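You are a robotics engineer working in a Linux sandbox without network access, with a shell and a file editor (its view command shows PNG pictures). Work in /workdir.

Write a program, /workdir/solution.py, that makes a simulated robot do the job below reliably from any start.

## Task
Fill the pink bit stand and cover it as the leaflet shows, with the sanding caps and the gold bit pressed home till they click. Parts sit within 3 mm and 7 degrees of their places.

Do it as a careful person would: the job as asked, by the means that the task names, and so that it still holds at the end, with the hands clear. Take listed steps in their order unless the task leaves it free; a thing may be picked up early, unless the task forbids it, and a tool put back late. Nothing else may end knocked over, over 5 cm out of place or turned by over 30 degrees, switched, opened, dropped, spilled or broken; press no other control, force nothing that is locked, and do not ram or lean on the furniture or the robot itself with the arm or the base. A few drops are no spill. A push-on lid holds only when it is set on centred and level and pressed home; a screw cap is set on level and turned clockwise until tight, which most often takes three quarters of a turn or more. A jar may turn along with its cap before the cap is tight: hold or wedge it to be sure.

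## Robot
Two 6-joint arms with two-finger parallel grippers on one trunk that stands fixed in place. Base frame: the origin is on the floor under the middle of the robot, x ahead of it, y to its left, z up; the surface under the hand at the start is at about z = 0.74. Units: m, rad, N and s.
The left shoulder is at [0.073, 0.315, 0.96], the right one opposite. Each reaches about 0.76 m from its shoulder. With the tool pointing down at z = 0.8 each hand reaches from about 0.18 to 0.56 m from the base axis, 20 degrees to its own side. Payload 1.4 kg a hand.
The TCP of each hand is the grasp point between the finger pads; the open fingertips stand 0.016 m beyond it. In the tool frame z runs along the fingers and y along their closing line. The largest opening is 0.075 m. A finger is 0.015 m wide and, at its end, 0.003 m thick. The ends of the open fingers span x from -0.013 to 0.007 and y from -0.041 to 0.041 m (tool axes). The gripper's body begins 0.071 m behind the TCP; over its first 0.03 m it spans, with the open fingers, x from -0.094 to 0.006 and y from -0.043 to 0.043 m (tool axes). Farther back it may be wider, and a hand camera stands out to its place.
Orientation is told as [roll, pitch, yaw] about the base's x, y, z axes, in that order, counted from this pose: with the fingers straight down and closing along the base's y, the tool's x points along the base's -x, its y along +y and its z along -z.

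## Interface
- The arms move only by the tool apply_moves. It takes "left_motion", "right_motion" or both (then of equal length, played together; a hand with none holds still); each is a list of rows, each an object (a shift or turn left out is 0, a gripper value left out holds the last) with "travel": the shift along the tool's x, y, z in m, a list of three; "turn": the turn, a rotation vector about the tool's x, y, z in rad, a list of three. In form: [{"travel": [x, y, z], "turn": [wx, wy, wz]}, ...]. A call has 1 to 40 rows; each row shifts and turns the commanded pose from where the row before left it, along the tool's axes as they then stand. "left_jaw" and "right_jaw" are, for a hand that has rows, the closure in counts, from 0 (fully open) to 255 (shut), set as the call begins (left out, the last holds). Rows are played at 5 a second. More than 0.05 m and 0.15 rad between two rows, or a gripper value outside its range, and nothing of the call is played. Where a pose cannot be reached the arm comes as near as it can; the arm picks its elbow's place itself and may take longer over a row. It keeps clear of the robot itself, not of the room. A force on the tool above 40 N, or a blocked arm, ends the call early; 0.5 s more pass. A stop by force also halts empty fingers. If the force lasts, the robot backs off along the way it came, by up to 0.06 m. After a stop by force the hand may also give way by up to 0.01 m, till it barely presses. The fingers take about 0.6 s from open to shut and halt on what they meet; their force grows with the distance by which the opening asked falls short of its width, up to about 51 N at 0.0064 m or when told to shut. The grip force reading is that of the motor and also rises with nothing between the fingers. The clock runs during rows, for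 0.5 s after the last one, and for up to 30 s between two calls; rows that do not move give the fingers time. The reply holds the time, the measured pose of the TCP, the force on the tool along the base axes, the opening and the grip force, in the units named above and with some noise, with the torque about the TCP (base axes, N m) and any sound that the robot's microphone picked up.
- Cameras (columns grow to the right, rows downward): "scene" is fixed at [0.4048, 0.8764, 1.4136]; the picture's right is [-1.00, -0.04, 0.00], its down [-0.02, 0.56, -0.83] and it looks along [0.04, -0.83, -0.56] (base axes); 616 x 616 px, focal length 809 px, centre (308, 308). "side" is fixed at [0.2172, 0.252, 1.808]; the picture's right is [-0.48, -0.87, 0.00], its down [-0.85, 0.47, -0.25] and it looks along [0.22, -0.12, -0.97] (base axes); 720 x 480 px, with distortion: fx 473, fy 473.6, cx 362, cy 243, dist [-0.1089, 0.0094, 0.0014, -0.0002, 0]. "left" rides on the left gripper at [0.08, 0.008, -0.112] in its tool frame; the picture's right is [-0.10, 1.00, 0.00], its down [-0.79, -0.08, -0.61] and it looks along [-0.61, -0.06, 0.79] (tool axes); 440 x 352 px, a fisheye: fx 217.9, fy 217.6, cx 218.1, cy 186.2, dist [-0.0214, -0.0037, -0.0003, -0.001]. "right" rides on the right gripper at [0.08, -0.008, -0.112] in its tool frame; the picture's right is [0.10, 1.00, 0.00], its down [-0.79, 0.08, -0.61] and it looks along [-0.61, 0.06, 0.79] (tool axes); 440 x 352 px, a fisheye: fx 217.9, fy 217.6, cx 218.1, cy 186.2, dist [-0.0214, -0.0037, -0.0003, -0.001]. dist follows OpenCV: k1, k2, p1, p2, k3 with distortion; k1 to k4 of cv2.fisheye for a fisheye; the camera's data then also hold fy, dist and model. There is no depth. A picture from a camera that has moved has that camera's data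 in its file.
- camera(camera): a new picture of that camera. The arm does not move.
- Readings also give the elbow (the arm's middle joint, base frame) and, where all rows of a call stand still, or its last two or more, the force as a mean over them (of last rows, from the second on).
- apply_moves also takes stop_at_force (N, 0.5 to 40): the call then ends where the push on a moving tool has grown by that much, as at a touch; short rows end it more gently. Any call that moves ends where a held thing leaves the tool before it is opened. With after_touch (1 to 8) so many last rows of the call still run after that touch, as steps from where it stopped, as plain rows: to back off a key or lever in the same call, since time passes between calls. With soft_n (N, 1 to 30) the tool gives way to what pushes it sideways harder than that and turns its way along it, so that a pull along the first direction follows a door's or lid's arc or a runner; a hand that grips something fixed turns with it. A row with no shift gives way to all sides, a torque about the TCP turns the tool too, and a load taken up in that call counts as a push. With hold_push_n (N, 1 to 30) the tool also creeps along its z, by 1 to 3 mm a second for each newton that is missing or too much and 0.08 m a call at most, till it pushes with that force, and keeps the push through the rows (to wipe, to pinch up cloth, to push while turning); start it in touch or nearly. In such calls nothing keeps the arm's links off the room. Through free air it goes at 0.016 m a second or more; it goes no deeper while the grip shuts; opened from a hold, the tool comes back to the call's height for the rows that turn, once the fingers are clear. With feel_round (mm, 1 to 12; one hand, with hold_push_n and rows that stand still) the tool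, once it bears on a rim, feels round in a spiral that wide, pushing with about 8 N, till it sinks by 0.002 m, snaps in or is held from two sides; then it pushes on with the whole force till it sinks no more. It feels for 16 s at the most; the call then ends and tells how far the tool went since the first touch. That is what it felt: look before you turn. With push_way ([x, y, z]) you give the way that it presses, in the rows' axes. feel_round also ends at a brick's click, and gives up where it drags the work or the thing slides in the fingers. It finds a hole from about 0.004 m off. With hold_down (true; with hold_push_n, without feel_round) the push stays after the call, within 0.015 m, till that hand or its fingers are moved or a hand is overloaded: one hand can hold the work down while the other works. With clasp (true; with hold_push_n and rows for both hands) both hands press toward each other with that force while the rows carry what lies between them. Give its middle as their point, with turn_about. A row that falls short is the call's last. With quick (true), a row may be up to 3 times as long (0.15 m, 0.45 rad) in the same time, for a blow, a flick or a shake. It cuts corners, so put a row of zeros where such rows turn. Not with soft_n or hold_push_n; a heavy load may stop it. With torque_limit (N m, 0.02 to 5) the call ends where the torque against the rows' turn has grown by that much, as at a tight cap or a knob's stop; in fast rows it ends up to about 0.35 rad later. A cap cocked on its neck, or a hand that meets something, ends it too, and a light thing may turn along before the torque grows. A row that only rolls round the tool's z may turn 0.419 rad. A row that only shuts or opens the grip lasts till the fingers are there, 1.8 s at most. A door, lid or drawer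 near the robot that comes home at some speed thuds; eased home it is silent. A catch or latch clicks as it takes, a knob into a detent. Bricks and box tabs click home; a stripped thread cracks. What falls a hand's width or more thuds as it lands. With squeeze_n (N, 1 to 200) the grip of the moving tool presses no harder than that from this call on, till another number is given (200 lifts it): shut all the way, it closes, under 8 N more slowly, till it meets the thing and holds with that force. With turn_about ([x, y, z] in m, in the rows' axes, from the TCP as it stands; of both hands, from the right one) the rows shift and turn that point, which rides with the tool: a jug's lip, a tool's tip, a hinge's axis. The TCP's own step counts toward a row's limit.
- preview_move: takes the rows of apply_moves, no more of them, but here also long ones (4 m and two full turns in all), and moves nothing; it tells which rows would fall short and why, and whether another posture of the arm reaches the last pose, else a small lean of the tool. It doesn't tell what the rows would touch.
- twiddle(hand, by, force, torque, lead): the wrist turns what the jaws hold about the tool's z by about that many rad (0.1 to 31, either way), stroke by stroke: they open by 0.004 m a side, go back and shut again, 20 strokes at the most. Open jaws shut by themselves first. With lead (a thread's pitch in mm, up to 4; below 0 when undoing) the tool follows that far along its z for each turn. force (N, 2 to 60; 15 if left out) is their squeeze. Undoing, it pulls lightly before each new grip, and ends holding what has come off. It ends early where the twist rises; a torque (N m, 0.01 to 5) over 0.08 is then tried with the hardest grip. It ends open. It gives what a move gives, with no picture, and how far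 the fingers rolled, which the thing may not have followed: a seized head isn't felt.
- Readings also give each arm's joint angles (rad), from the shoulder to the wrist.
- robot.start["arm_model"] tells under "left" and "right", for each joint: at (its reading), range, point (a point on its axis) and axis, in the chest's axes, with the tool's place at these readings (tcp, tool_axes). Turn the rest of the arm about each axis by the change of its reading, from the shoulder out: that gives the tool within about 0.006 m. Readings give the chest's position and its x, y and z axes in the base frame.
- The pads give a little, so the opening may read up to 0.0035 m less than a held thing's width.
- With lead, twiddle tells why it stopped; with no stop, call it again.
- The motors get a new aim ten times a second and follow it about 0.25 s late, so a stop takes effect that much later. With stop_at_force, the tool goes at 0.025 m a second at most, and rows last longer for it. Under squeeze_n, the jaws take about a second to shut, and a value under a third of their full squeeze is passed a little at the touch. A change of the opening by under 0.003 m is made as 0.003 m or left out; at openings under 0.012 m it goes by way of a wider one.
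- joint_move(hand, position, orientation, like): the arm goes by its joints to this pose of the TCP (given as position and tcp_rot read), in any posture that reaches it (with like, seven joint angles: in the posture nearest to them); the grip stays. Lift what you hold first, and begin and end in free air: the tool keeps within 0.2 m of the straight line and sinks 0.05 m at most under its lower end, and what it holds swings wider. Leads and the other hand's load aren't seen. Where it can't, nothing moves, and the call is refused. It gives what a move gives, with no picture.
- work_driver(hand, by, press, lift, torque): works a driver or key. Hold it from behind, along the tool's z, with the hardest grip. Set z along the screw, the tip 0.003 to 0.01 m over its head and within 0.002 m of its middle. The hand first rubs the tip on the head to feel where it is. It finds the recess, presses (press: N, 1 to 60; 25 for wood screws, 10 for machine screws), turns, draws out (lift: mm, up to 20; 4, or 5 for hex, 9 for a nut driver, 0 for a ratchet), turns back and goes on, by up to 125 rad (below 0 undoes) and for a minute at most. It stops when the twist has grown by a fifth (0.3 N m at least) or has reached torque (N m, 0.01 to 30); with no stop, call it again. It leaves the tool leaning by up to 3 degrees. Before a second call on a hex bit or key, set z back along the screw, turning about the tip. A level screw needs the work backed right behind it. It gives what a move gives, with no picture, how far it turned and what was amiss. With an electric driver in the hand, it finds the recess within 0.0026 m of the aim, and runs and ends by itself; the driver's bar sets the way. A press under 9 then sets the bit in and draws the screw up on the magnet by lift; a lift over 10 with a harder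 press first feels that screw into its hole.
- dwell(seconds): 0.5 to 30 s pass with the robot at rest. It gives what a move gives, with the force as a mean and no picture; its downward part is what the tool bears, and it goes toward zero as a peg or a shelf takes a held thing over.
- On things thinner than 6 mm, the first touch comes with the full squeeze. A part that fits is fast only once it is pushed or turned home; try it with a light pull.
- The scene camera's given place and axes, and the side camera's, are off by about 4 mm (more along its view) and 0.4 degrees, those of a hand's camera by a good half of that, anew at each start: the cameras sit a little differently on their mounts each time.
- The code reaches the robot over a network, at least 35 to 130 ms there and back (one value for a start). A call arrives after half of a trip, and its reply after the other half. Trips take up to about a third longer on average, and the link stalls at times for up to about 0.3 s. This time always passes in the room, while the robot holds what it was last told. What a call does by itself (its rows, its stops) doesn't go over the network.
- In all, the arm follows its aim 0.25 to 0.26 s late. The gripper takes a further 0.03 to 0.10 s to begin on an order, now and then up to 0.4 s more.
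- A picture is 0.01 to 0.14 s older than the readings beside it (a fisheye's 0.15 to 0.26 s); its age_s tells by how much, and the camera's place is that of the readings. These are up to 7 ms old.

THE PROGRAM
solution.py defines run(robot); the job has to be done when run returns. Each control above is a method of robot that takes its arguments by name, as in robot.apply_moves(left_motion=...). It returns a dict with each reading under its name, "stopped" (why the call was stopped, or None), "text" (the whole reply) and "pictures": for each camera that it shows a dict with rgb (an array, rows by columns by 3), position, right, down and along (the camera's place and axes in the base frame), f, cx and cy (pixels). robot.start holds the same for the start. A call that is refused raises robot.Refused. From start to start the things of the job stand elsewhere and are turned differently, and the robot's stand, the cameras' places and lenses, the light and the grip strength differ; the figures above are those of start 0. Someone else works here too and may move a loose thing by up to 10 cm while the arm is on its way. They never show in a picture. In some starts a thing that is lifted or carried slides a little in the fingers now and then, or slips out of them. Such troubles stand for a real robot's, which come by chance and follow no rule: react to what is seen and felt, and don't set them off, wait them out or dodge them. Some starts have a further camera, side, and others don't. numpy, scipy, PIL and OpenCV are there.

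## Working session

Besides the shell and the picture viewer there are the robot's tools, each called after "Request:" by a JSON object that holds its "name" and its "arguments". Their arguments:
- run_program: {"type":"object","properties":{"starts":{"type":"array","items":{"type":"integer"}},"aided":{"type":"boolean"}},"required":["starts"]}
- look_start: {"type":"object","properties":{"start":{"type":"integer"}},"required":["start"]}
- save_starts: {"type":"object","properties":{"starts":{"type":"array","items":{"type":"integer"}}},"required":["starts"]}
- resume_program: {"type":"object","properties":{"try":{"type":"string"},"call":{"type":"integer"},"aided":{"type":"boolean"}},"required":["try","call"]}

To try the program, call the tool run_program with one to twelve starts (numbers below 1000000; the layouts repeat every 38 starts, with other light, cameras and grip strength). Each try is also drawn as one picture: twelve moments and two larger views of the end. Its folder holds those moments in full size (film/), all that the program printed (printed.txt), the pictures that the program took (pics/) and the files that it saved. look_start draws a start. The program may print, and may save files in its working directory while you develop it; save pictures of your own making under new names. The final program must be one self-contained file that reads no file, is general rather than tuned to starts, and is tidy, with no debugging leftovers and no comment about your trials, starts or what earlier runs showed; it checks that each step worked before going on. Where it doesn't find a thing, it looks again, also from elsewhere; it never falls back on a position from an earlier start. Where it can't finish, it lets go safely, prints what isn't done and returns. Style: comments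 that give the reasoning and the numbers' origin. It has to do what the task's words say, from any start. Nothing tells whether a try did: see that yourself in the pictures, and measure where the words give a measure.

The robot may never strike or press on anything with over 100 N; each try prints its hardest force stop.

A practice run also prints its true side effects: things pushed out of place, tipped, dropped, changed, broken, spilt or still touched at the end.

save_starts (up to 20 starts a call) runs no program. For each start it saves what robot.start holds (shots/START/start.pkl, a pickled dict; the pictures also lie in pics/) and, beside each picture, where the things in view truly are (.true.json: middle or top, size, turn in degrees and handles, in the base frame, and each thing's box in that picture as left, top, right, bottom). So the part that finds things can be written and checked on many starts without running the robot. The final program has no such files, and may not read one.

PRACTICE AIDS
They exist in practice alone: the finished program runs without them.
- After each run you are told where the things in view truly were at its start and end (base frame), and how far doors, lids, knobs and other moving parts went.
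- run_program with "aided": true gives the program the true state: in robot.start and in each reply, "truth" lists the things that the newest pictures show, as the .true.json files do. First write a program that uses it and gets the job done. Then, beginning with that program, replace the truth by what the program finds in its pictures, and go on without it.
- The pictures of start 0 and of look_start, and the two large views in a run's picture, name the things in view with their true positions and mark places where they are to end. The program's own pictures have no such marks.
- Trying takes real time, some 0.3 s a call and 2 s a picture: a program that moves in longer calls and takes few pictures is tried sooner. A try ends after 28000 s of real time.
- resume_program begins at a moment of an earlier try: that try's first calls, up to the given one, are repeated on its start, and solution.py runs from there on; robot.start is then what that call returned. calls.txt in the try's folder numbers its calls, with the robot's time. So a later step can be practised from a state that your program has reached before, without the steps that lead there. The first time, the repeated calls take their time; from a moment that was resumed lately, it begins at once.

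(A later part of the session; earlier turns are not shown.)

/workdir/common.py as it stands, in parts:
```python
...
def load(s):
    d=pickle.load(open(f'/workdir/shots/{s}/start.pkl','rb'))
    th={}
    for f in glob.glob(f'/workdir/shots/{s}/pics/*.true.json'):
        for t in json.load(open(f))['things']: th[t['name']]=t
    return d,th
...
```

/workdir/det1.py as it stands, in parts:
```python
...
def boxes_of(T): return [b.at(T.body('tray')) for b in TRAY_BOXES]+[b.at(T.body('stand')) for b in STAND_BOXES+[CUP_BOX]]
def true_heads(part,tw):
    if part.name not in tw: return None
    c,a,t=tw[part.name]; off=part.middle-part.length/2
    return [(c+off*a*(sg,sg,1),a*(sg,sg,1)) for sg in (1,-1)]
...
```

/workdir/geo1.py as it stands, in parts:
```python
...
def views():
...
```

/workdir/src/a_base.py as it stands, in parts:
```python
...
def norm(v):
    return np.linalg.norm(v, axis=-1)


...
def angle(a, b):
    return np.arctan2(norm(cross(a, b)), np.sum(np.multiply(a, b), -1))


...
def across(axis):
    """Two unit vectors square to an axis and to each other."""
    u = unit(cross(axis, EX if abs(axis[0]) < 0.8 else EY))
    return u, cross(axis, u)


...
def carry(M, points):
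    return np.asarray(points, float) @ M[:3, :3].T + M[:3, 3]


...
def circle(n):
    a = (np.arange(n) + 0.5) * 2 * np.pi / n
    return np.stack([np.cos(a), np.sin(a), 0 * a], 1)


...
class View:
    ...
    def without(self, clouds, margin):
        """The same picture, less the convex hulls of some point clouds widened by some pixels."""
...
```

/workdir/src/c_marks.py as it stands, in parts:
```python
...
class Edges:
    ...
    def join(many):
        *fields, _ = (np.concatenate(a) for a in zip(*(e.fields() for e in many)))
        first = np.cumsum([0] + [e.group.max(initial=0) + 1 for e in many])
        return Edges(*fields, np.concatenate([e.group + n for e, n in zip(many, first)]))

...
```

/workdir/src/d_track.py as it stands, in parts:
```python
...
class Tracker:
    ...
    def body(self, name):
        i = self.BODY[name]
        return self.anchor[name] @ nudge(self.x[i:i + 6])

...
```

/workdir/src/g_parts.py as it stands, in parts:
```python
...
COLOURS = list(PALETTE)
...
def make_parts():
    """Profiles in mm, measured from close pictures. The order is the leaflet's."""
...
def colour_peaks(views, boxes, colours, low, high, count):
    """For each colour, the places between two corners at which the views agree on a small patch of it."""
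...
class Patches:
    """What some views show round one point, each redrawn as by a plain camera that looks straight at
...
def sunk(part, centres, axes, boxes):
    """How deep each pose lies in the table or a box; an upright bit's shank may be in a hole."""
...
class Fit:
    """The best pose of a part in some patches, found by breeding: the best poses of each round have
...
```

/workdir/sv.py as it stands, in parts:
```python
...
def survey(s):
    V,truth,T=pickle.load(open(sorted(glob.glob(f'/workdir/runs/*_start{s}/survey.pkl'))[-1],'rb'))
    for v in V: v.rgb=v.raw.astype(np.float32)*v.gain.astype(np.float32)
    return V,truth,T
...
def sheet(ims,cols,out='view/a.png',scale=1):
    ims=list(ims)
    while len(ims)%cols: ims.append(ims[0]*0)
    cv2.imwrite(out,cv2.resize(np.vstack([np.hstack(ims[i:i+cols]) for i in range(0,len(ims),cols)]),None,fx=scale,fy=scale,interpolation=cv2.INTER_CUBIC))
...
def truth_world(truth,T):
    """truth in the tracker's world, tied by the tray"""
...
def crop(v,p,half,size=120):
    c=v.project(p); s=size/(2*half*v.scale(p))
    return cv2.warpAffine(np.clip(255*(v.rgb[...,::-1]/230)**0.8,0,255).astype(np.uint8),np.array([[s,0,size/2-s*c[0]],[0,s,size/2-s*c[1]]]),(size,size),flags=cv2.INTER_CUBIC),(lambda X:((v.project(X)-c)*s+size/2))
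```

```bash
cd /workdir && cat src/d_track.py src/e_room.py src/f_rig.py
```

```text
from c_marks import *


# ---------------------------------------------------------------- calibration on the job
# The motors' readings miss the fingertips by more than a hole is wide, and differently in each
# posture. So every picture of a hand is matched to the stand, the tray and the hand's own fingers,
# and one Kalman filter learns from that where the landmarks are and how each arm is truly built.

SLACK = 1.2e-3                     # rad of play in each joint ...
SLACK_TRAVEL = 0.15                # ... which is new after the joint has turned this far
LANDMARKS = {"tray": (tray_edges, tray_guesses), "stand": (stand_edges, stand_guesses)}
ON_TABLE = np.array([0, 0, 0.3 * MM, 2e-3, 2e-3, 0])      # a landmark lies flat, but for this
SHOVED = np.array([0.01, 0.01, 0, 0, 0, 0.08])            # how well a footprint gives its place


class Tracker:
    ARM = {"left": 0, "right": 54}        # 48 errors of the build, then the 6 joints' play
    BODY = {"tray": 108, "stand": 114}

    def __init__(self):
        self.arms = {hand: Arm(hand) for hand in HANDS}
        self.anchor = {}                  # for each landmark found, the frame its motion counts from
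        # The sizes are those that the robot's description gives: millimetres and some degrees.
        build = np.tile([3 * MM] * 3 + [0.015] * 3, (8, 1))
        build[0] = 0.02
        build[range(6), 3 + np.array(JOINT_AXES)] = 0.05
        build[7] = [2.2 * MM] * 3 + [4e-3] * 3
        arm = np.r_[build.ravel(), [SLACK] * 6]
        self.x = np.zeros(120)
        self.P = np.diag(np.r_[arm, arm, np.zeros(12)] ** 2)

    def body(self, name):
        i = self.BODY[name]
        return self.anchor[name] @ nudge(self.x[i:i + 6])

    def camera(self, hand, q):
        return self.arms[hand].pose(q) @ self.arms[hand].true_mount

    def apply(self, step):
        self.x += step
        for hand, i in self.ARM.items():
            errors = self.x[i:i + 48].reshape(8, 6).copy()
            errors[range(6), 3 + np.array(JOINT_AXES)] += self.x[i + 48:i + 54]
            self.arms[hand].set_errors(errors)

    def joints_turned(self, hand, turns):
        at = self.ARM[hand] + 48 + np.arange(6)
        kept = np.exp(-np.abs(turns) / SLACK_TRAVEL)
        self.P[at] *= kept[:, None]
        self.P[:, at] *= kept
        self.P[at, at] += (1 - kept ** 2) * SLACK ** 2
        self.x[at] *= kept
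        self.apply(0)

    def loosen(self, name, spread):
        at = self.BODY[name] + np.arange(6)
        self.P[at, at] += np.square(spread)

    def slopes(self, hand, q, name):
        """A landmark's frame (for None: the hand's own), and how it seems to move for the hand's
        camera with each unknown."""
        arm, i = self.arms[hand], self.ARM[hand]
        frames = arm.chain(q, arm.true_links)
        frames.append(frames[-1] @ arm.true_mount)
        M = self.body(name) if name else frames[6]
        G = np.zeros((6, 120))
        into = -np.kron(np.eye(2), M[:3, :3].T)
        for k in range(8) if name else [7]:
            G[:, i + 6 * k:i + 6 * k + 6] = into @ twist_slopes(frames[k], M[:3, 3])
        G[:, i + 48:i + 54] = G[:, i + 6 * np.arange(6) + 3 + np.array(JOINT_AXES)]
        if name:
            G[:, self.BODY[name]:self.BODY[name] + 6] = np.eye(6)
        return M, G

    def match(self, view, hand, q, name):
        """Fit a landmark or the fingers: (agreeing edge points, those in view, surprise, the fit)."""
        M, G = self.slopes(hand, q, name)
        S = G @ self.P @ G.T
        view.pose = self.camera(hand, q)
        local = view.seen_from(M)
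        edges = LANDMARKS[name][0](local.eye) if name else finger_edges()
        uv, normal = edges.in_picture(local)
        seen = local.shows(uv)
        if seen.sum() < 25:
            return 0, 0, 0, None
        J = pixel_slopes(local, edges.point[seen], normal[seen])
        doubt = np.sqrt(np.percentile(np.sum(J @ S * J, 1), 90))          # in pixels
        first = np.zeros(6)
        if doubt > 1.5:
            shift = best_shift(local, edges, int(min(3.5 * doubt, 40)))
            first = np.linalg.solve(np.linalg.inv(S) + J.T @ J / 4, J.T @ normal[seen] @ shift / 4)
        motion, spread, agreeing = register(local, edges, S, first, np.clip(2 * doubt, 4, 9))
        surprise = twist(motion) @ np.linalg.solve(S, twist(motion))
        seen = local.shows(local.project(carry(motion, edges.point)))
        return agreeing, seen.sum(), surprise, (inverse(view.pose) @ M @ motion, spread)

    def learn(self, hand, q, name, fit):
        """Move all unknowns so that the body lies before the camera as it was fitted."""
        seen, spread = fit
        for _ in range(2):
            M, G = self.slopes(hand, q, name)
            S = G @ self.P @ G.T
            gain = np.linalg.solve(S, G @ self.P).T
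            self.apply(gain @ twist(inverse(M) @ self.camera(hand, q) @ seen))
        self.P -= gain @ (S - spread) @ gain.T
        self.P = (self.P + self.P.T) / 2

    def place(self, name, M):
        """Start a landmark afresh at a guessed place."""
        at = self.BODY[name] + np.arange(6)
        self.anchor[name] = M
        self.x[at], self.P[at], self.P[:, at] = 0, 0, 0
        self.loosen(name, ON_TABLE + SHOVED)

    def explanations(self, view, hand, q, name):
        """Copies of the filter, in growing order of what they suppose has happened."""
        if name in self.anchor:
            yield [copy.deepcopy(self)]
            trial = copy.deepcopy(self)                  # the arm is off more than usual, or a nudge
            at = self.ARM[hand] + 48 + np.arange(6)
            trial.P[at, at] += (5 * SLACK) ** 2
            if name == "stand":
                trial.loosen(name, SHOVED / 4)
            yield [trial]
        view.pose = self.camera(hand, q)                 # not found yet, or carried off
        guesses = LANDMARKS[name][1](view)
        trials = [copy.deepcopy(self) for _ in guesses]
        for trial, M in zip(trials, guesses):
            trial.place(name, M)
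        yield trials

    def follow(self, view, hand, q, name):
        """Learn from one landmark in one picture. Returns whether it showed."""
        for trials in self.explanations(view, hand, q, name):
            fits = [(*trial.match(view, hand, q, name), trial) for trial in trials]
            if not fits:
                break
            agreeing, seen, surprise, fit, trial = max(fits, key=lambda f: f[0])
            if seen < 25:
                break
            afresh = not np.array_equal(trial.anchor[name], self.anchor.get(name))
            # 22 is the 0.1 % point of chi-square with six degrees of freedom.
            if agreeing > max(0.5 * seen, 60 if afresh else 0) and surprise < 22:
                self.anchor, self.x, self.P = trial.anchor, trial.x, trial.P
                self.learn(hand, q, name, fit)
                if afresh and name == "tray":
                    self.tie_world()
                return True
        return False

    def tie_world(self):
        """Let the world's frame be the tray's from now on, so that what has been found stays put
        while the arms are still being learnt."""
        at = self.BODY["tray"] + np.array([0, 1, 5])
        self.P -= self.P[:, at] @ np.linalg.solve(self.P[np.ix_(at, at)] + 1e-10 * np.eye(3), self.P[at])

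    def see_fingers(self, view, hand, q):
        agreeing, seen, _, fit = self.match(view, hand, q, None)
        if agreeing > 0.6 * seen:
            self.learn(hand, q, None, fit)
from d_track import *


# ---------------------------------------------------------------- keeping clear

def tool_axes(azimuth, tilt, roll=0.0):
    """Tool orientations: pointing down, then swung by tilt toward the azimuth with the camera's side
    low (a negative tilt leans back, with the fingers' flare low), then rolled out of that plane."""
    azimuth, tilt, roll = np.broadcast_arrays(azimuth, tilt, roll)
    return spin(2, azimuth) @ spin(0, roll) @ spin(1, -tilt) @ frame(DOWN_POSE)


def placed(turns, points, origin=(0, 0, 0)):
    """Poses with these orientations whose point origin (tool frame) lies at the points."""
    M = np.array(turns)
    M[..., :3, 3] = points - M[..., :3, :3] @ np.asarray(origin, float)
    return M


def carry_all(poses, points):
    return points @ np.swapaxes(poses[..., :3, :3], -1, -2) + poses[..., None, :3, 3]


def bearing(hand, point):
    """Azimuth of a point from a hand's shoulder."""
    d = point - SHOULDER[hand]
    return np.arctan2(d[1], d[0])


def box_balls(box, step=6 * MM):
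    """Points along a box's upper edges, which a flat side of the hand may meet between its own points."""
    (x0, y0, _), (x1, y1, z) = box.low, box.high
    p = [(x, y, z) for x in np.arange(x0, x1, step) for y in (y0, y1)]
    p += [(x, y, z) for y in np.arange(y0, y1, step) for x in (x0, x1)]
    return np.c_[carry(box.M, p), np.zeros(len(p))]


class Room:
    """Obstacles above the table: boxes, and balls as rows of x, y, z and radius."""

    def __init__(self, boxes=(), balls=()):
        self.boxes = list(boxes)
        self.balls = np.concatenate([np.zeros((0, 4)), *balls])

    def distance(self, points):
        d = np.full(points.shape[:-1], 1.0)
        for box in self.boxes:
            d = np.minimum(d, box.distance(points))
        if len(self.balls):
            d = np.minimum(d, (norm(points[..., None, :] - self.balls[:, :3]) - self.balls[:, 3]).min(-1))
        return d

    def clearance(self, poses, opening, enough=0.03):
        """Least distance of a hand in each pose from the obstacles, counted up to enough."""
        least = np.full(len(poses), enough)
        points = carry_all(poses, hand_points(opening))
        for box in self.boxes:
            near = points[..., 2] < box.corners()[:, 2].max() + enough
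            d = np.full(near.shape, enough)
            d[near] = box.distance(points[near])
            least = np.minimum(least, d.min(1))
        if len(self.balls):
            p = (self.balls[:, :3] - poses[:, None, :3, 3]) @ poses[:, :3, :3]
            radius = np.broadcast_to(self.balls[:, 3], p.shape[:2])
            near = HAND_BOUNDS.distance(p) < enough + radius
            d = np.full(near.shape, enough)
            d[near] = hand_distance(p[near], opening) - radius[near]
            least = np.minimum(least, d.min(1))
        return least


def height_of_hand(poses, opening):
    """Height of a hand's lowest point over the table."""
    return (poses[:, 2, :3] @ hand_points(opening).T).min(1) + poses[:, 2, 3] - TABLE


def arm_balls(arm, q):
    """Balls that enclose an arm from its elbow to the fingertips, for many postures."""
    frames = arm.chain(q, arm.true_links)
    elbow, wrist, yaw = (frames[i][..., :3, 3] for i in (2, 3, 4))
    links = np.stack([elbow + t * (wrist - elbow) for t in (0, 0.25, 0.5, 0.75, 1)] + [yaw], -2)
    centres = np.concatenate([links, carry_all(frames[-1], HAND_BALLS[:, :3])], -2)
    radii = np.r_[[0.055] * 6, HAND_BALLS[:, 3]]
    return np.concatenate([centres, np.broadcast_to(radii[:, None], centres.shape[:-1] + (1,))], -1)


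def ball_gap(a, b):
    return (norm(a[..., :, None, :3] - b[..., None, :, :3]) - a[..., :, None, 3] - b[..., None, :, 3]).min((-1, -2))
from e_room import *


# ---------------------------------------------------------------- moving and looking

class Setback(Exception):
    """A step did not work; the job takes stock and tries again."""


NO_LOAD = np.zeros((0, 4))
# Out at the side, where a hand is in nobody's way.
PARKED = {hand: placed(tool_axes(side * 10 * DEG, 20 * DEG), np.array([0.25, side * 0.44, 0.96]))
          for hand, side in (("left", 1), ("right", -1))}
TRAVEL_ROOM = 0.02                 # the tool cuts corners by about this much at full speed


def hand_clouds(pose, opening):
    """A hand as convex pieces: each finger in two (its flare is hollow), then the boxes."""
    points = hand_points(opening)
    fingers, boxes = points[:-27 * len(HAND_BOXES)], points[-27 * len(HAND_BOXES):]
    pieces = [fingers[(side * fingers[:, 1] > 0) & part]
              for side in (-1, 1) for part in (fingers[:, 2] > -0.034, fingers[:, 2] < -0.03)]
    return [carry(pose, p) for p in pieces + np.split(boxes, len(HAND_BOXES))]


def ball_cloud(balls):
    corners = unit(np.array(np.meshgrid(*[(-1, 0, 1)] * 3)).reshape(3, -1).T)
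    return (balls[:, None, :3] + balls[:, None, 3:] * corners).reshape(-1, 3)


class Rig:
    """Both arms. Poses are true ones, in the world's frame; only the rows go by the motors' readings."""

    def __init__(self, robot):
        self.robot, self.reply = robot, robot.start
        self.tracker = Tracker()
        self.arms = self.tracker.arms
        self.aim = {hand: reading_pose(self.reply, hand) for hand in HANDS}     # what is commanded
        self.q = {hand: self.arms[hand].read_angles(self.aim[hand]) for hand in HANDS}
        self.gain = {hand: np.ones(3) for hand in HANDS}
        for hand in HANDS:
            self.arms[hand].mount = inverse(self.aim[hand]) @ View(hand, robot.start["pictures"][hand]).told
        self.tracker.apply(0)

    def pose(self, hand):
        return self.arms[hand].pose(self.q[hand])

    def opening(self, hand):
        return max(round(self.reply[hand + "_opening"], 4), 1e-4)

    def play(self, hand, postures, hold=1, jaw=None, **options):
        """Command the postures, one to a row, and stay at the last one for some more rows."""
        poses = list(self.arms[hand].read_pose(np.array(postures))) if len(postures) else []
        poses += (poses or [self.aim[hand]])[-1:] * hold
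        if jaw is not None:
            options[hand + "_jaw"] = int(round(255 * (1 - min(jaw / WIDE_OPEN, 1))))
        for first in range(0, len(poses), 40):
            chain = [self.aim[hand]] + poses[first:first + 40]
            steps = [twist(inverse(a) @ b) for a, b in zip(chain, chain[1:])]
            rows = [{"travel": s[:3].tolist(), "turn": s[3:].tolist()} for s in steps]
            try:
                self.reply = self.robot.apply_moves(**{hand + "_motion": rows}, **options)
            except self.robot.Refused as refusal:
                raise Setback(f"a move was refused: {refusal}")
            self.aim[hand] = chain[-1]
            for h in HANDS:
                q = self.arms[h].read_angles(reading_pose(self.reply, h))
                self.tracker.joints_turned(h, q - self.q[h])
                self.q[h] = q
            trouble = self.reply["stopped"] or ("out of reach" in self.reply["text"] and "out of reach")
            if trouble:                      # the robot then goes on from where it is
                self.aim[hand] = reading_pose(self.reply, hand)
                raise Setback(f"the {hand} arm stopped: {trouble}")

    def heard(self, sound):
        return any(line.startswith("heard") and sound in line for line in self.reply["text"].splitlines())

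    def jaws(self, hand, opening, **options):
        self.play(hand, [], hold=3, jaw=opening, **options)

    def follow(self, hand, path, pace=0.04, **options):
        """Play a finely drawn path, slowly at both ends. What the command is ahead of the arm (its
        sag and friction) is kept, so that the tool does not jump at the start."""
        arm = self.arms[hand]
        path = path + arm.read_angles(self.aim[hand]) - self.q[hand]
        poses = arm.read_pose(path)
        # A row may hold 0.05 m and 0.15 rad, so a radian counts as a third of a metre.
        way = np.cumsum([0] + [max(d, a / 3) for d, a in map(gap, poses, poses[1:])])
        marks = [0]
        while marks[-1] < way[-1] or len(marks) < 2:
            marks.append(marks[-1] + min(pace, 0.01 + 0.8 * marks[-1], 0.005 + 0.6 * (way[-1] - marks[-1])))
        self.play(hand, np.stack([np.interp(marks[1:], way, joint) for joint in path.T], 1), **options)

    def straight(self, hand, start, goal):
        """Postures along the straight line between two poses."""
        d, a = gap(start, goal)
        steps = np.linspace(0, 1, int(max(d / 0.01, a / 0.05)) + 2)
        return self.arms[hand].angles(np.array([blend(start, goal, t) for t in steps]))

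    def line(self, hand, goal, pace=0.02, **options):
        """Go straight to a place. The tool keeps its own orientation, which the soft wrist gives it."""
        path = self.straight(hand, self.pose(hand), frame(self.pose(hand)[:3, :3], goal))
        if leeway(path).min() < 0:
            raise Setback("a straight move is out of reach")
        self.follow(hand, path, pace, **options)

    def settle(self, hand, goal, origin=np.zeros(3), within=0.7 * MM, tries=4):
        """Correct until a point of the tool is at the goal; returns what is still missing. Friction
        leaves some 0.6 mm at random after each move, so a full correction would only chase that."""
        for left in range(tries, -1, -1):
            miss = goal - carry(self.pose(hand), origin)
            if norm(miss) < within or not left:
                return miss
            step = 0.8 * miss * min(1, 0.012 / norm(miss))
            self.play(hand, [self.arms[hand].read_angles(shifted(self.aim[hand], step))], hold=0)

    def room_for(self, hand, postures, room, opening, load=NO_LOAD):
        """Least distance of the hand and its load (balls in the tool's frame) from anything."""
        poses = self.arms[hand].pose(postures)
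        other = arm_balls(self.arms[OTHER[hand]], self.q[OTHER[hand]])
        least = [room.clearance(poses, opening), height_of_hand(poses, opening),
                 ball_gap(arm_balls(self.arms[hand], postures), other)]
        if len(load):
            centres = carry_all(poses, load[:, :3])
            least.append((np.minimum(room.distance(centres), centres[..., 2] - TABLE) - load[:, 3]).min(1))
        return np.min(least, 0)

    def travel(self, hand, goal, room, load=NO_LOAD, jaw=None):
        """Go to a pose by the joints: directly if that is clear, else over the top or by the side."""
        arm, start = self.arms[hand], self.pose(hand)
        opening = round(max(self.opening(hand), jaw or 0), 3)
        routes = []
        for via in ([], [arm.angles(PARKED[hand])]):
            for lift in (0, 0.03, 0.06, 0.1, 0.15):
                up, down = (self.straight(hand, M, shifted(M, UP * max(min(lift, 0.98 - M[2, 3]), 0)))
                            for M in (start, goal))
                up, down = (leg[:max(np.cumprod(leeway(leg) > 0.02).sum(), 1)] for leg in (up, down))
                corners = [up[-1], *via, down[-1]]
                legs = [np.linspace(a, b, int(np.abs(b - a).max() / 0.04) + 2) for a, b in zip(corners, corners[1:])]
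                path = np.concatenate([up, *legs, down[::-1]])
                clear = self.room_for(hand, path, room, opening, load)
                way = np.r_[0, np.cumsum(norm(np.diff(arm.pose(path)[:, :3, 3], axis=0)))]
                wanted = np.minimum(np.minimum(clear[0] + way / 4, clear[-1] + (way[-1] - way) / 4), TRAVEL_ROOM)
                routes.append(((clear - wanted).min() - 0.02 * len(via), path))
                if (clear - wanted).min() > -2 * MM:
                    return self.follow(hand, path, jaw=jaw, hold=2)
        short, path = max(routes, key=lambda route: route[0])
        if short < -0.8 * TRAVEL_ROOM:
            raise Setback("no clear way for the " + hand + " hand")
        self.follow(hand, path, pace=0.02, jaw=jaw, hold=2)

    def viewpoints(self, hand, target, room, distances):
        """Clear poses from which a hand's camera sees a point above its fingers: (poses, sight lines)."""
        arm = self.arms[hand]
        azimuth, tilt, distance = (a.ravel() for a in np.meshgrid(
            bearing(hand, target) + np.arange(-120, 121, 15) * DEG, np.arange(-35, 61, 12) * DEG, distances))
        # The nearer the point, the higher in the picture it has to be for the fingers to pass over it.
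        rise = np.interp(distance, (0.13, 0.2), (36 * DEG, 22 * DEG))
        sight = np.stack([0 * rise, -np.sin(rise), np.cos(rise)], 1) * distance[:, None] @ arm.true_mount[:3, :3].T
        turns = tool_axes(azimuth, tilt)
        sight = np.einsum("nij,nj->ni", turns[:, :3, :3], sight)
        poses = placed(turns, target - sight, arm.true_mount[:3, 3])
        q = arm.angles(poses)
        good = (leeway(q) > 0.12) & (poses[:, 0, 3] > 0.2)
        good[good] = self.room_for(hand, q[good], room, round(self.opening(hand), 3)) > 0.022
        return poses[good], sight[good]

    def look(self, hand, covers=()):
        """Take a picture and learn from it. covers are clouds of things that hide the landmarks."""
        view = View(hand, self.robot.camera(camera=hand)["pictures"][hand])
        tracker, q, other = self.tracker, self.q[hand], OTHER[hand]
        view.pose = tracker.camera(hand, q)
        if self.opening(hand) > WIDE_OPEN - MM:
            tracker.see_fingers(view, hand, q)
            view.pose = tracker.camera(hand, q)
        view = view.without(hand_clouds(self.pose(hand), self.opening(hand))[:6], 1)
        links = arm_balls(self.arms[other], self.q[other])[:6]
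        rough = view.without(hand_clouds(self.pose(other), self.opening(other)) + [ball_cloud(links)], 4)
        self.gain[hand] = rough.balance(self.gain[hand])
        view.rgb = rough.rgb
        rough = rough.without(covers, 2)
        view.marks = [name for name in LANDMARKS if tracker.follow(rough, hand, q, name)]
        view.pose = tracker.camera(hand, q)
        return view.without(hand_clouds(self.pose(other), self.opening(other)) + [ball_cloud(links)], 2)
```

```bash
cd /workdir && cat src/g_parts.py; cat sv.py det1.py; cat solution.py
```

```text
from f_rig import *


# ---------------------------------------------------------------- colours
# Medians from balanced pictures. The first five are what the parts are seen against.

PALETTE = {"wood": (161, 131, 99), "tray": (72, 77, 80), "shade": (38, 40, 40), "stand": (118, 85, 90),
           "stand's side": (112, 68, 76), "orange": (171, 82, 29), "blue": (34, 61, 121), "green": (44, 103, 53),
           "yellow": (165, 136, 40), "pink": (158, 89, 109), "white": (171, 160, 154), "purple": (63, 40, 78),
           "red": (124, 38, 36), "gold": (89, 63, 24), "mandrel": (34, 31, 33), "cap": (97, 62, 47)}
COLOURS = list(PALETTE)
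BACKGROUNDS = 5


def hue_and_light(rgb):
    """Two log ratios, which shading leaves alone, and the log brightness. The 8 tames dark noise."""
    r, g, b = np.moveaxis(np.log(np.asarray(rgb, np.float32) + 8), -1, 0)
    return r - g + 1j * (b - g), np.log(np.mean(rgb, -1, dtype=np.float32) + 8)


def colour_chances(rgb):
    """For each pixel the chance of each colour of the palette; the rest is for none of them."""
    hue, light = (a[..., None] for a in hue_and_light(rgb))
    centre, level = hue_and_light(list(PALETTE.values()))
    off = (hue - centre) * np.conj(centre) / np.abs(centre)
    # Noise is some 2 grey levels; gloss and blur mostly make a colour paler, not different.
    sideways = 0.025 + 2 * np.exp(-light) + 0.05 * np.abs(centre)
    paler = sideways + 0.12 * np.abs(centre)
    misfit = (off.real / paler) ** 2 + (off.imag / sideways) ** 2 + ((light - level) / 0.42) ** 2
    likely = (1 + misfit / 8) ** -6 / (sideways * paler)
    return likely / (likely.sum(-1, keepdims=True) + 0.5)


# ---------------------------------------------------------------- the small parts

SHANK, SHANK_RADIUS = 25 * MM, 1.2 * MM
OUTLINE_POINTS, OUTLINE_STEPS = 24, 46


def outlines(profile):
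    """A head's silhouette at each angle between its axis and the sight line, as complex numbers (real
    part toward the top): evenly spaced points and their outward normals."""
    table = []
    for slant in np.linspace(0, np.pi / 2, OUTLINE_STEPS):
        ring = circle(32)[:, :2] * (np.cos(slant), 1)
        points = np.concatenate([ring * r + (z * np.sin(slant), 0) for z, r in profile])
        hull = cv2.convexHull(points.astype(np.float32))[:, 0] @ np.array([1, 1j])
        hull = np.r_[hull, hull[:1]]
        way = np.r_[0, np.cumsum(np.abs(np.diff(hull)))]
        at = np.arange(OUTLINE_POINTS) * way[-1] / OUTLINE_POINTS
        before, here, after = (np.interp((at + d) % way[-1], way, hull) for d in (-0.7 * MM, 0, 0.7 * MM))
        table.append((here, -1j * (after - before) / np.abs(after - before)))
    return np.array(table, np.complex64)


class Part:
    """A bit or a cap. Its place is that of its head's middle, and its axis runs from foot to top."""

    def __init__(self, name, profile):
        self.name, self.colour = name, name.split()[-1]
        self.is_cap = self.colour == "cap"
        self.profile = np.array(profile) * MM          # rows of height over the foot, and radius
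        self.length, self.radius = self.profile.max(0)
        self.middle = (self.profile[0, 0] + self.length) / 2
        self.outlines = outlines(self.profile - (self.middle, 0))
        # Balls along the axis that fill it: offsets from the middle, and radii.
        z = np.linspace(self.profile[0, 0] + 0.6 * self.radius, self.length - 0.7 * self.radius, 4)
        shank = [] if self.is_cap else [(s, SHANK_RADIUS) for s in np.arange(SHANK_RADIUS, SHANK, 4 * MM)]
        self.beads = np.r_[np.c_[z, np.interp(z, *self.profile.T)], np.reshape(shank, (-1, 2))] - (self.middle, 0)
        self.centre = self.axis = None

    def point(self, height):
        return self.centre + (height - self.middle) * self.axis

    def balls(self):
        return np.c_[self.centre + self.beads[:, :1] * self.axis, self.beads[:, 1]]


def make_parts():
    """Profiles in mm, measured from close pictures. The order is the leaflet's."""
    drum = [(25, 6), (42, 6)]
    bullet = [(25, 6), (34, 6), (40, 4.7), (44, 2.9), (47, 0.8)]
    dome = [(25, 6), (37, 6), (40.3, 4.6), (42, 2)]
    profiles = {"orange": drum, "blue": bullet, "green": dome, "yellow": drum, "pink": bullet, "white": dome,
                "small mandrel": [(27.5, 3.3), (36, 3.3), (39, 1.8)],
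                "medium mandrel": [(27.5, 4.7), (39.5, 4.7), (43, 2.6)],
                "large mandrel": [(27.5, 6.2), (44, 6.2), (48, 3.5)],
                "small cap": [(0, 5), (12, 5), (15, 2.8)],
                "medium cap": [(0, 6.5), (15, 6.5), (19, 3.5)],
                "large cap": [(0, 8), (19, 8), (24, 4.3)],
                "purple": [(29, 6), (43, 6)],
                "red": [(24.5, 6.5), (34.5, 6.5), (38.7, 5.2), (41, 2.5)],
                "gold": [(25, 3.3), (38, 3.3), (40, 2)]}
    return {name: Part(name, profile) for name, profile in profiles.items()}


def first_hit(boxes, eye, points):
    """How far along the sight lines to the points the nearest box is met (1 = at the point)."""
    return np.min([np.full(points.shape[:-1], np.inf)] + [box.entry(eye, points) for box in boxes], 0)


def colour_peaks(views, boxes, colours, low, high, count):
    """For each colour, the places between two corners at which the views agree on a small patch of it."""
    step = 2.5 * MM
    cells = np.stack(np.meshgrid(*(np.arange(a, b, step) for a, b in zip(low, high)), indexing="ij"), -1)
    cells = cells.astype(np.float32)
    votes = np.zeros((len(colours),) + cells.shape[:3], np.float32)
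    weight = np.zeros(cells.shape[:3], np.float32)
    for view in views:
        if "colours" not in view.shared:
            chances = colour_chances(cv2.GaussianBlur(view.rgb, (0, 0), 0.7))
            view.shared["colours"] = np.where(chances.max(-1) > 0.4, chances.argmax(-1), 255).astype(np.uint8)
        near = [box for box in boxes if view.shows(view.project(box.corners())).any()]
        pixels = view.eye + view.rays(np.stack(np.indices(view.free.shape)[::-1], -1))
        depth = np.where(view.free, np.minimum(first_hit(near, view.eye, pixels), 9), 0).astype(np.float32)
        uv, distance = view.project(cells), norm(cells - view.eye.astype(np.float32))
        w = (distance < view.read(uv, depth, cv2.INTER_NEAREST)) * np.minimum(0.2 / distance, 1.2) ** 2
        seen = view.read(uv, view.shared["colours"], cv2.INTER_NEAREST)
        weight += w
        for k, colour in enumerate(colours):
            votes[k] += w * (seen == COLOURS.index(colour))
    peaks = {}
    for colour, v in zip(colours, votes):
        share = v / (weight + 0.5)
        # A head stands out from what is round it; a wall of the same colour does not.
        score = ndimage.gaussian_filter(share, 0.9) - ndimage.gaussian_filter(share, (4, 4, 0))
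        top = np.argwhere((score == ndimage.maximum_filter(score, 7)) & (score > 0.1))
        top = top[np.argsort(-score[tuple(top.T)])][:count]
        peaks[colour] = [(score[tuple(i)], cells[tuple(i)].astype(float)) for i in top]
    return peaks


class Patches:
    """What some views show round one point, each redrawn as by a plain camera that looks straight at
    it. Places in a patch are complex numbers."""
    HALF, PITCH = 64, 0.7 * MM

    def __init__(self, views, point, colour, boxes, most=6):
        steps = np.arange(-self.HALF, self.HALF + 1) * self.PITCH
        near = slice(self.HALF - 14, self.HALF + 15)
        found = []
        for view in views:
            if not view.shows(view.project(point + 8 * MM * np.r_[np.eye(3), -np.eye(3)])).any():
                continue
            sight, distance = unit(point - view.eye), norm(point - view.eye)
            axes = np.array([*across(sight), sight])
            plane = point + steps[None, :, None] * axes[0] + steps[:, None, None] * axes[1]
            uv = view.project(plane)
            close = [box for box in boxes if box.distance(point) < 0.08]
            depth = np.minimum(first_hit(close, view.eye, plane), 9) * distance * view.shows(uv)
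            worth = np.mean(depth[near, near] > distance - 3 * MM) * min(0.17 / distance, 1.2) ** 2
            found.append((worth, view, axes, distance, uv, depth))
        found = [f for f in sorted(found, key=lambda f: -f[0])[:most] if f[0] > 0.02]
        self.views = [f[1] for f in found]
        self.axes = np.reshape([f[2] for f in found], (-1, 3, 3))
        self.eyes = np.reshape([view.eye for view in self.views], (-1, 3))
        distance = np.array([f[3] for f in found])
        self.focal, self.weight = distance / self.PITCH, np.minimum(0.17 / distance, 1.2) ** 2
        self.origin = self.HALF + 1j * (self.HALF + len(steps) * np.arange(len(found)))
        if found:
            rgb = np.concatenate([f[1].read(f[4], how=cv2.INTER_CUBIC) for f in found]).clip(0)
            depth = np.concatenate([f[5] for f in found]).astype(np.float32)
            chances = colour_chances(cv2.GaussianBlur(rgb, (0, 0), 0.6))
            # Another part's colour may lie in front of this one, so it tells less against it.
            own = chances[..., COLOURS.index(colour)]
            evidence = 1.3 * own - 0.3 - 0.7 * chances[..., :BACKGROUNDS].sum(-1)
            self.head = np.dstack([cv2.GaussianBlur(evidence.astype(np.float32), (0, 0), 0.8), depth])
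            self.shank = np.dstack([np.log(rgb + 20), depth])

    def project(self, points):
        """Places and depths of points (..., 3) in all patches (..., patches)."""
        c = np.einsum("vij,...j->...vi", self.axes, points) - np.einsum("vij,vj->vi", self.axes, self.eyes)
        return self.origin + self.focal * (c[..., 0] + 1j * c[..., 1]) / c[..., 2], c[..., 2]

    def read(self, image, places):
        uv = np.ascontiguousarray(places, np.complex64).view(np.float32).reshape(len(places), -1, 2)
        return cv2.remap(image, uv, None, cv2.INTER_LINEAR).reshape(places.shape + (-1,))

    def judge(self, part, centres, axes):
        """For each pose: the head's contrast summed over the views, the shank's (for a cap: its
        mouth's), and how much of the head's outline is in sight."""
        at, depth = self.project(centres)
        run = self.project(centres + MM * axes)[0] - at + 1e-9
        scale = self.focal / depth
        sine, along = np.minimum(np.abs(run) / (MM * scale), 1), scale * run / np.abs(run)
        table = part.outlines[np.round(np.arcsin(sine) / (np.pi / 2) * (OUTLINE_STEPS - 1)).astype(int)]
        rim, normal = (table[:, :, k] * along[..., None].astype(np.complex64) for k in (0, 1))
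        offsets = np.array([-2.2, -0.8, 0.8, 2.2], np.float32) * np.float32(MM)
        got = self.read(self.head, (at[..., None] + rim)[..., None] + normal[..., None] * offsets)
        shows = got[..., 1:3, 1] > depth[..., None, None] - 0.6 * part.radius
        shows = shows[..., 0] & shows[..., 1]
        contrast = (got[..., 0] @ np.array([0.2, 0.3, -0.3, -0.2], np.float32) - 0.3) * shows
        head, visible = contrast.mean(2) @ self.weight, shows.mean(2) @ self.weight

        if part.is_cap:              # the open end is dark where it shows, and the closed one is not
            ends = np.array([0, part.middle, part.length]) - part.middle
            place, deep = self.project(centres[:, None] + ends[:, None] * axes[:, None])
            got = self.read(self.shank, place)
            facing = (deep[:, 2] - deep[:, 0]) / part.length
            light, shows = got[..., :3].mean(-1), got[..., 3] > deep - 0.6 * part.radius
            darker = np.where(facing > 0, light[:, 2] - light[:, 0], light[:, 0] - light[:, 2])
            sense = np.clip(darker / 0.5 - 0.4, -0.4, 1) * np.sign(facing) * (np.abs(facing) > 0.35)
            return head, 0.3 * (sense * shows[:, 0] * shows[:, 2]) @ self.weight, visible

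        # A shank mirrors the room and has no colour of its own: it is a line unlike both its sides.
        heights = np.arange(2, 23, 4) * MM - part.middle
        place, deep = self.project(centres[:, None] + heights[:, None] * axes[:, None])
        got = self.read(self.shank, place[..., None] + 1j * along[:, None, :, None] * np.array([-2.4, 0, 2.4]) * MM)
        sides = [np.abs(got[..., 1, :3] - got[..., k, :3]) @ np.ones(3, np.float32) / 3 for k in (0, 2)]
        shows = (got[..., 1, 3] > deep - MM) & (got[..., 0, 3] > 0) & (got[..., 2, 3] > 0)
        shows &= np.abs(heights)[:, None] * sine[:, None] > -table[:, None, :, 0].real.min(-1) + 1.5 * MM
        line = np.tanh(np.minimum(*sides) / 0.25) - 0.2
        return head, ((line * shows).mean(1) * sine) @ self.weight, visible


def sunk(part, centres, axes, boxes):
    """How deep each pose lies in the table or a box; an upright bit's shank may be in a hole."""
    beads = centres[:, None] + part.beads[:, :1] * axes[:, None]
    clear = beads[..., 2] - TABLE
    in_hole = (axes[:, 2:] > 0.9) & (part.beads[:, 1] == SHANK_RADIUS)
    for box in boxes:
        clear = np.minimum(clear, np.where(in_hole, 1, box.distance(beads)))
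    return np.maximum(part.beads[:, 1] - clear, 0).max(1)


class Fit:
    """The best pose of a part in some patches, found by breeding: the best poses of each round have
    children that differ from them by less and less. doubt(centres, axes) is what speaks against them."""
    RANDOM = np.random.default_rng(0)

    def __init__(self, part, patches, centre, axis, shift, turn, doubt):
        self.centre, self.axis, self.score, self.quality, self.line, self.visible = centre, axis, -1, 0, 0, 0
        if not patches.views:
            return
        random, wide = self.RANDOM, turn > 0.5
        centres, axes = np.array([centre]), np.array([axis])
        rounds = 11 if wide else 8
        for k, (ds, dt) in enumerate(zip(np.geomspace(shift, 0.12 * MM, rounds), np.geomspace(turn, 0.012, rounds))):
            n = 900 if k == 0 else 360
            parent = np.arange(n) % len(centres)
            size = random.uniform(0.3, 1.3, (n, 1))
            new = unit(axes[parent] + size * dt * random.normal(size=(n, 3)))
            if wide and k < 7:                           # a head alone hardly tells its ends apart
                new[random.random(n) < 0.3] *= -1
            centres = np.r_[centres, centres[parent] + size * ds * random.normal(size=(n, 3))]
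            axes = np.r_[axes, new]
            head, line, visible = patches.judge(part, centres, axes)
            score = head + 0.6 * line - doubt(centres, axes)
            best = np.argsort(-score)[:max(40 - 4 * k, 6)]
            centres, axes = centres[best], axes[best]
        i = best[0]
        self.centre, self.axis, self.score, self.visible = centres[0], axes[0], score[i], visible[i]
        self.quality, self.line = head[i] / (visible[i] + 0.1) + 0.3, line[i]
import sys,pickle,glob; sys.path.insert(0,'/workdir/src')
from f_rig import *
np.set_printoptions(precision=2,suppress=True,linewidth=170)
def survey(s):
    V,truth,T=pickle.load(open(sorted(glob.glob(f'/workdir/runs/*_start{s}/survey.pkl'))[-1],'rb'))
    for v in V: v.rgb=v.raw.astype(np.float32)*v.gain.astype(np.float32)
    return V,truth,T
def show(v,mask=True):
    im=np.clip(v.rgb*1.15,0,255)[...,::-1].astype(np.uint8).copy()
    if mask: cv2.drawContours(im,cv2.findContours(v.free,cv2.RETR_LIST,cv2.CHAIN_APPROX_NONE)[0],-1,(0,255,0),1)
    return im
def sheet(ims,cols,out='view/a.png',scale=1):
    ims=list(ims)
    while len(ims)%cols: ims.append(ims[0]*0)
    cv2.imwrite(out,cv2.resize(np.vstack([np.hstack(ims[i:i+cols]) for i in range(0,len(ims),cols)]),None,fx=scale,fy=scale,interpolation=cv2.INTER_CUBIC))
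if __name__=='__main__':
    V,truth,T=survey(sys.argv[1]); sheet([show(v) for v in V[1:]],4)
STARTS=[1,2,3,4,5,6,8,10,14,18,23,25,31,37]
def key(n): return n.replace(' polisher','').replace(' brush bit','').replace(' felt bit','').replace('sanding ','').replace('drill ','').replace('clear dust ','').replace('bit ','')
def truth_world(truth,T):
    """truth in the tracker's world, tied by the tray"""
    sm=truth['small mandrel']; yaw=(sm['yaw']+90)*DEG
    Tt=flat_frame(*sm['centre'][:2],yaw)@frame(None,(-0.032,0.016,0)); X=T.body('tray')@inverse(Tt)
    out={}
    for n,t in truth.items():
        y=(t['yaw']+90)*DEG; tl=t['tilt']*DEG
        out[key(n)]=(carry(X,t['centre']),X[:3,:3]@np.array([np.cos(y)*np.sin(tl),np.sin(y)*np.sin(tl),np.cos(tl)]),t)
    return out,X
def crop(v,p,half,size=120):
    c=v.project(p); s=size/(2*half*v.scale(p))
    return cv2.warpAffine(np.clip(255*(v.rgb[...,::-1]/230)**0.8,0,255).astype(np.uint8),np.array([[s,0,size/2-s*c[0]],[0,s,size/2-s*c[1]]]),(size,size),flags=cv2.INTER_CUBIC),(lambda X:((v.project(X)-c)*s+size/2))
from sv import *
from g_parts import *
import time
def boxes_of(T): return [b.at(T.body('tray')) for b in TRAY_BOXES]+[b.at(T.body('stand')) for b in STAND_BOXES+[CUP_BOX]]
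def true_heads(part,tw):
    if part.name not in tw: return None
    c,a,t=tw[part.name]; off=part.middle-part.length/2
    return [(c+off*a*(sg,sg,1),a*(sg,sg,1)) for sg in (1,-1)]
if __name__=='__main__':
  parts=make_parts()
  for s in map(int,sys.argv[1:]):
    V,truth,T=survey(s); tw,X=truth_world(truth,T); B=boxes_of(T); t0=time.time()
    V=[v.without([carry(T.body('stand'),h+circle(12)*0.009) for h in HOLES.values()],0) for v in V]
    pk=colour_peaks(V,B,COLOURS[5:],(0.25,-0.5,TABLE+0.003),(0.72,0.55,0.79),6); print(s,'vote',round(time.time()-t0,1))
    for col,ps in pk.items():
        row=[]
        for sc,p in ps:
            m=[n for n,q in parts.items() if q.colour==col and n in tw and min(norm(h-p) for h,_ in true_heads(q,tw))<0.011]
            row.append(f'{sc:.2f}'+('*' if m else ''))
        print('  ',col,*row,end=';')
    print()
import sys,pickle,time; sys.path.insert(0,'/workdir/src')
from f_rig import *
FOG=Room([Box((0.3,-0.6,0),(0.8,0.6,0.80)),Box((0.38,-0.5,0),(0.8,-0.06,0.855)),Box((0.67,-0.6,0),(0.9,0.6,1.1))])
def run(robot):
    rig=Rig(robot); V=[]; truth={}
    cam=robot.camera
    def camera(camera):
        r=cam(camera=camera)
        for t in r.get('truth',[]): truth[t['name']]=t
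        return r
    class R: pass
    r=R(); r.camera=camera; r.apply_moves=robot.apply_moves; r.Refused=robot.Refused; rig.robot=r
    def see(hand,target,az,el,dist,jaw=None):
        target=np.array(target); a=bearing(hand,target)+az*DEG
        want=np.array([np.cos(a)*np.cos(el*DEG),np.sin(a)*np.cos(el*DEG),-np.sin(el*DEG)])
        poses,sight=rig.viewpoints(hand,target,FOG,(dist,dist*1.15,dist*1.3))
        i=np.argmin(angle(sight,want)+2*np.log(norm(sight)))
        rig.travel(hand,poses[i],FOG,jaw=jaw); v=rig.look(hand); v.rgb=None; v.gain=rig.gain[hand]; v.shared={}; v.q=rig.q[hand]; v.opening=rig.opening(hand); V.append(v)
        if len(v.marks)<1: print('no marks',len(V)-1)
    try:
        for h in HANDS: rig.travel(h,PARKED[h],FOG)
        see('left',(0.48,0.14,0.75),0,58,0.32); see('left',(0.48,0.05,0.75),-25,65,0.28)
        t=rig.tracker.body('tray')[:3,3]+UP*0.015
        for az,el,d in ((-70,45,0.2),(-20,85,0.19),(0,42,0.17),(45,60,0.19),(85,45,0.2)): see('left',t+(0.03*EX if el>80 else 0),az,el,d,0.004)
        rig.travel('left',PARKED['left'],FOG)
        see('right',(0.48,-0.12,0.75),0,58,0.32); see('right',(0.48,0.0,0.75),10,62,0.26)
        see('right',t,10,48,0.2,0.004)
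        for az,el,d in ((-50,45,0.24),(0,80,0.25),(50,45,0.24)): see('right',(0.52,-0.27,0.79),az,el,d)
        rig.travel('right',PARKED['right'],FOG)
    except Setback as e: print('SETBACK',e)
    print(rig.reply['time_s'],time.process_time(),[''.join(m[0] for m in v.marks) for v in V])
    pickle.dump((V,truth,rig.tracker),open('survey.pkl','wb'))
```

```bash
cd /workdir && cat > det2.py <<'EOF'
from det1 import *
import os
def peaks_of(s,V,B):
    f=f'cache_pk{s}.pkl'
    if os.path.exists(f): return pickle.load(open(f,'rb'))
    pk=colour_peaks(V,B,COLOURS[5:],(0.25,-0.5,TABLE+0.003),(0.72,0.55,0.79),8); pickle.dump(pk,open(f,'wb')); return pk
def draw(part,c,a,v,half=0.04,size=110):
    im,pr=crop(v,c-(0 if part.is_cap else 0.012)*a,half if not part.is_cap else 0.025,size)
    u,w=across(a); pts=np.concatenate([c+(z-part.middle)*a+r*(circle(16)[:,:1]*u+circle(16)[:,1:2]*w) for z,r in part.profile])
    h=cv2.convexHull((pr(pts)*16).astype(np.int32)); 
    for p in h[::1,0]: cv2.circle(im,tuple(int(x/16) for x in p),0,(255,255,0),-1)
    f=pr(c-part.middle*a); cv2.circle(im,tuple(int(x) for x in f),2,(0,0,255),1)
    return im
if __name__=='__main__':
  parts=make_parts()
  for s in map(int,sys.argv[1:]):
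    V,truth,T=survey(s); tw,X=truth_world(truth,T); B=boxes_of(T)
    V=[v.without([carry(T.body('stand'),h+circle(12)*0.009) for h in HOLES.values()],0) for v in V]
    pk=peaks_of(s,V,B); ims=[]; t0=time.time(); out=[]
    for n,part in parts.items():
        th=true_heads(part,tw)
        cands=pk[part.colour]
        if th is not None:
            sc,p=min(cands,key=lambda c:min(norm(h-c[1]) for h,_ in th))
            if min(norm(h-p) for h,_ in th)>0.012: out.append(f'{n}: no peak'); continue
        elif n=='gold': sc,p=cands[0]
        else: continue
        P=Patches(V,p,part.colour,B)
        f=Fit(part,P,p,UP,3*MM,2,lambda c,a:sunk(part,c,a,B)/(4*MM))
        if th is not None:
            h,a=min(th,key=lambda t:norm(t[0]-f.centre)+0.001*angle(t[1],f.axis))
            out.append(f'{n[:8]}: {norm(h-f.centre)/MM:.1f}mm {angle(a,f.axis)/DEG:.0f}d q{f.quality:.2f} l{f.line:.2f} v{f.visible:.1f}')
        for v in P.views[:3]: ims.append(draw(part,f.centre,f.axis,v))
    print(s,round(time.time()-t0,1),' | '.join(out))
    sheet(ims,9,f'view/fit{s}.png',1.3)
EOF
python det2.py 1 2 3 4
```

```text
1 3.4 orange: 1.1mm 1d q0.40 l0.73 v2.3 | blue: 8.9mm 176d q0.57 l0.03 v3.1 | green: 0.8mm 3d q0.58 l0.55 v2.8 | yellow: 1.7mm 6d q0.48 l1.04 v2.4 | pink: 3.6mm 9d q0.27 l0.11 v3.5 | white: 1.2mm 7d q0.40 l0.33 v2.1 | small ma: 3.0mm 4d q0.48 l0.28 v3.6 | medium m: 0.8mm 2d q0.33 l2.08 v4.0 | large ma: 1.5mm 3d q0.33 l2.22 v4.0 | small ca: 2.2mm 7d q0.52 l0.22 v3.2 | medium c: 2.6mm 1d q0.55 l0.50 v4.2 | purple: 1.1mm 3d q0.42 l1.46 v2.6 | red: 1.0mm 0d q0.41 l0.64 v2.3
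2 3.3 orange: 0.9mm 1d q0.46 l0.70 v2.5 | blue: 0.6mm 4d q0.66 l0.09 v3.5 | green: 0.4mm 3d q0.71 l0.30 v4.2 | yellow: 0.2mm 4d q0.54 l0.34 v4.1 | pink: 2.3mm 11d q0.26 l0.11 v3.8 | white: 0.3mm 1d q0.63 l0.34 v4.2 | small ma: 2.6mm 2d q0.44 l0.40 v3.5 | medium m: 3.1mm 15d q0.30 l1.25 v3.2 | large ma: 1.3mm 4d q0.42 l0.60 v2.4 | small ca: 2.0mm 4d q0.55 l0.47 v4.0 | medium c: 0.8mm 15d q0.47 l0.41 v2.1 | purple: 0.6mm 3d q0.56 l0.52 v3.6 | red: 0.7mm 2d q0.38 l0.70 v2.1
3 3.4 orange: 1.0mm 4d q0.59 l0.13 v4.0 | blue: 0.5mm 5d q0.63 l0.29 v3.4 | green: 0.2mm 2d q0.72 l0.34 v4.8 | yellow: 1.5mm 170d q0.31 l0.82 v2.6 | pink: 2.2mm 2d q0.19 l0.36 v3.7 | white: 1.5mm 4d q0.50 l0.76 v2.0 | small ma: 2.3mm 4d q0.47 l0.38 v3.7 | medium m: 1.5mm 2d q0.52 l0.34 v4.3 | large ma: 2.7mm 12d q0.41 l1.12 v3.4 | small ca: 2.8mm 46d q0.38 l0.31 v2.0 | medium c: 2.6mm 2d q0.50 l0.45 v3.8 | purple: 2.0mm 6d q0.41 l0.95 v2.4 | red: 6.0mm 169d q0.46 l0.45 v4.5
4 3.2 orange: 0.4mm 3d q0.51 l0.39 v4.2 | blue: 0.9mm 2d q0.46 l0.70 v2.4 | green: 1.6mm 5d q0.56 l1.02 v2.8 | yellow: 0.4mm 3d q0.54 l0.38 v4.1 | pink: 4.0mm 136d q0.16 l0.41 v2.4 | white: 0.8mm 5d q0.49 l0.61 v2.5 | small ma: 2.6mm 8d q0.46 l0.44 v3.6 | medium m: 2.6mm 8d q0.48 l0.34 v3.3 | large ma: 1.7mm 2d q0.49 l0.16 v4.2 | small ca: 1.1mm 21d q0.48 l0.29 v2.3 | medium c: 2.6mm 2d q0.47 l0.45 v3.8 | purple: 0.7mm 1d q0.55 l1.28 v3.9 | red: 1.4mm 5d q0.41 l0.61 v1.9
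```

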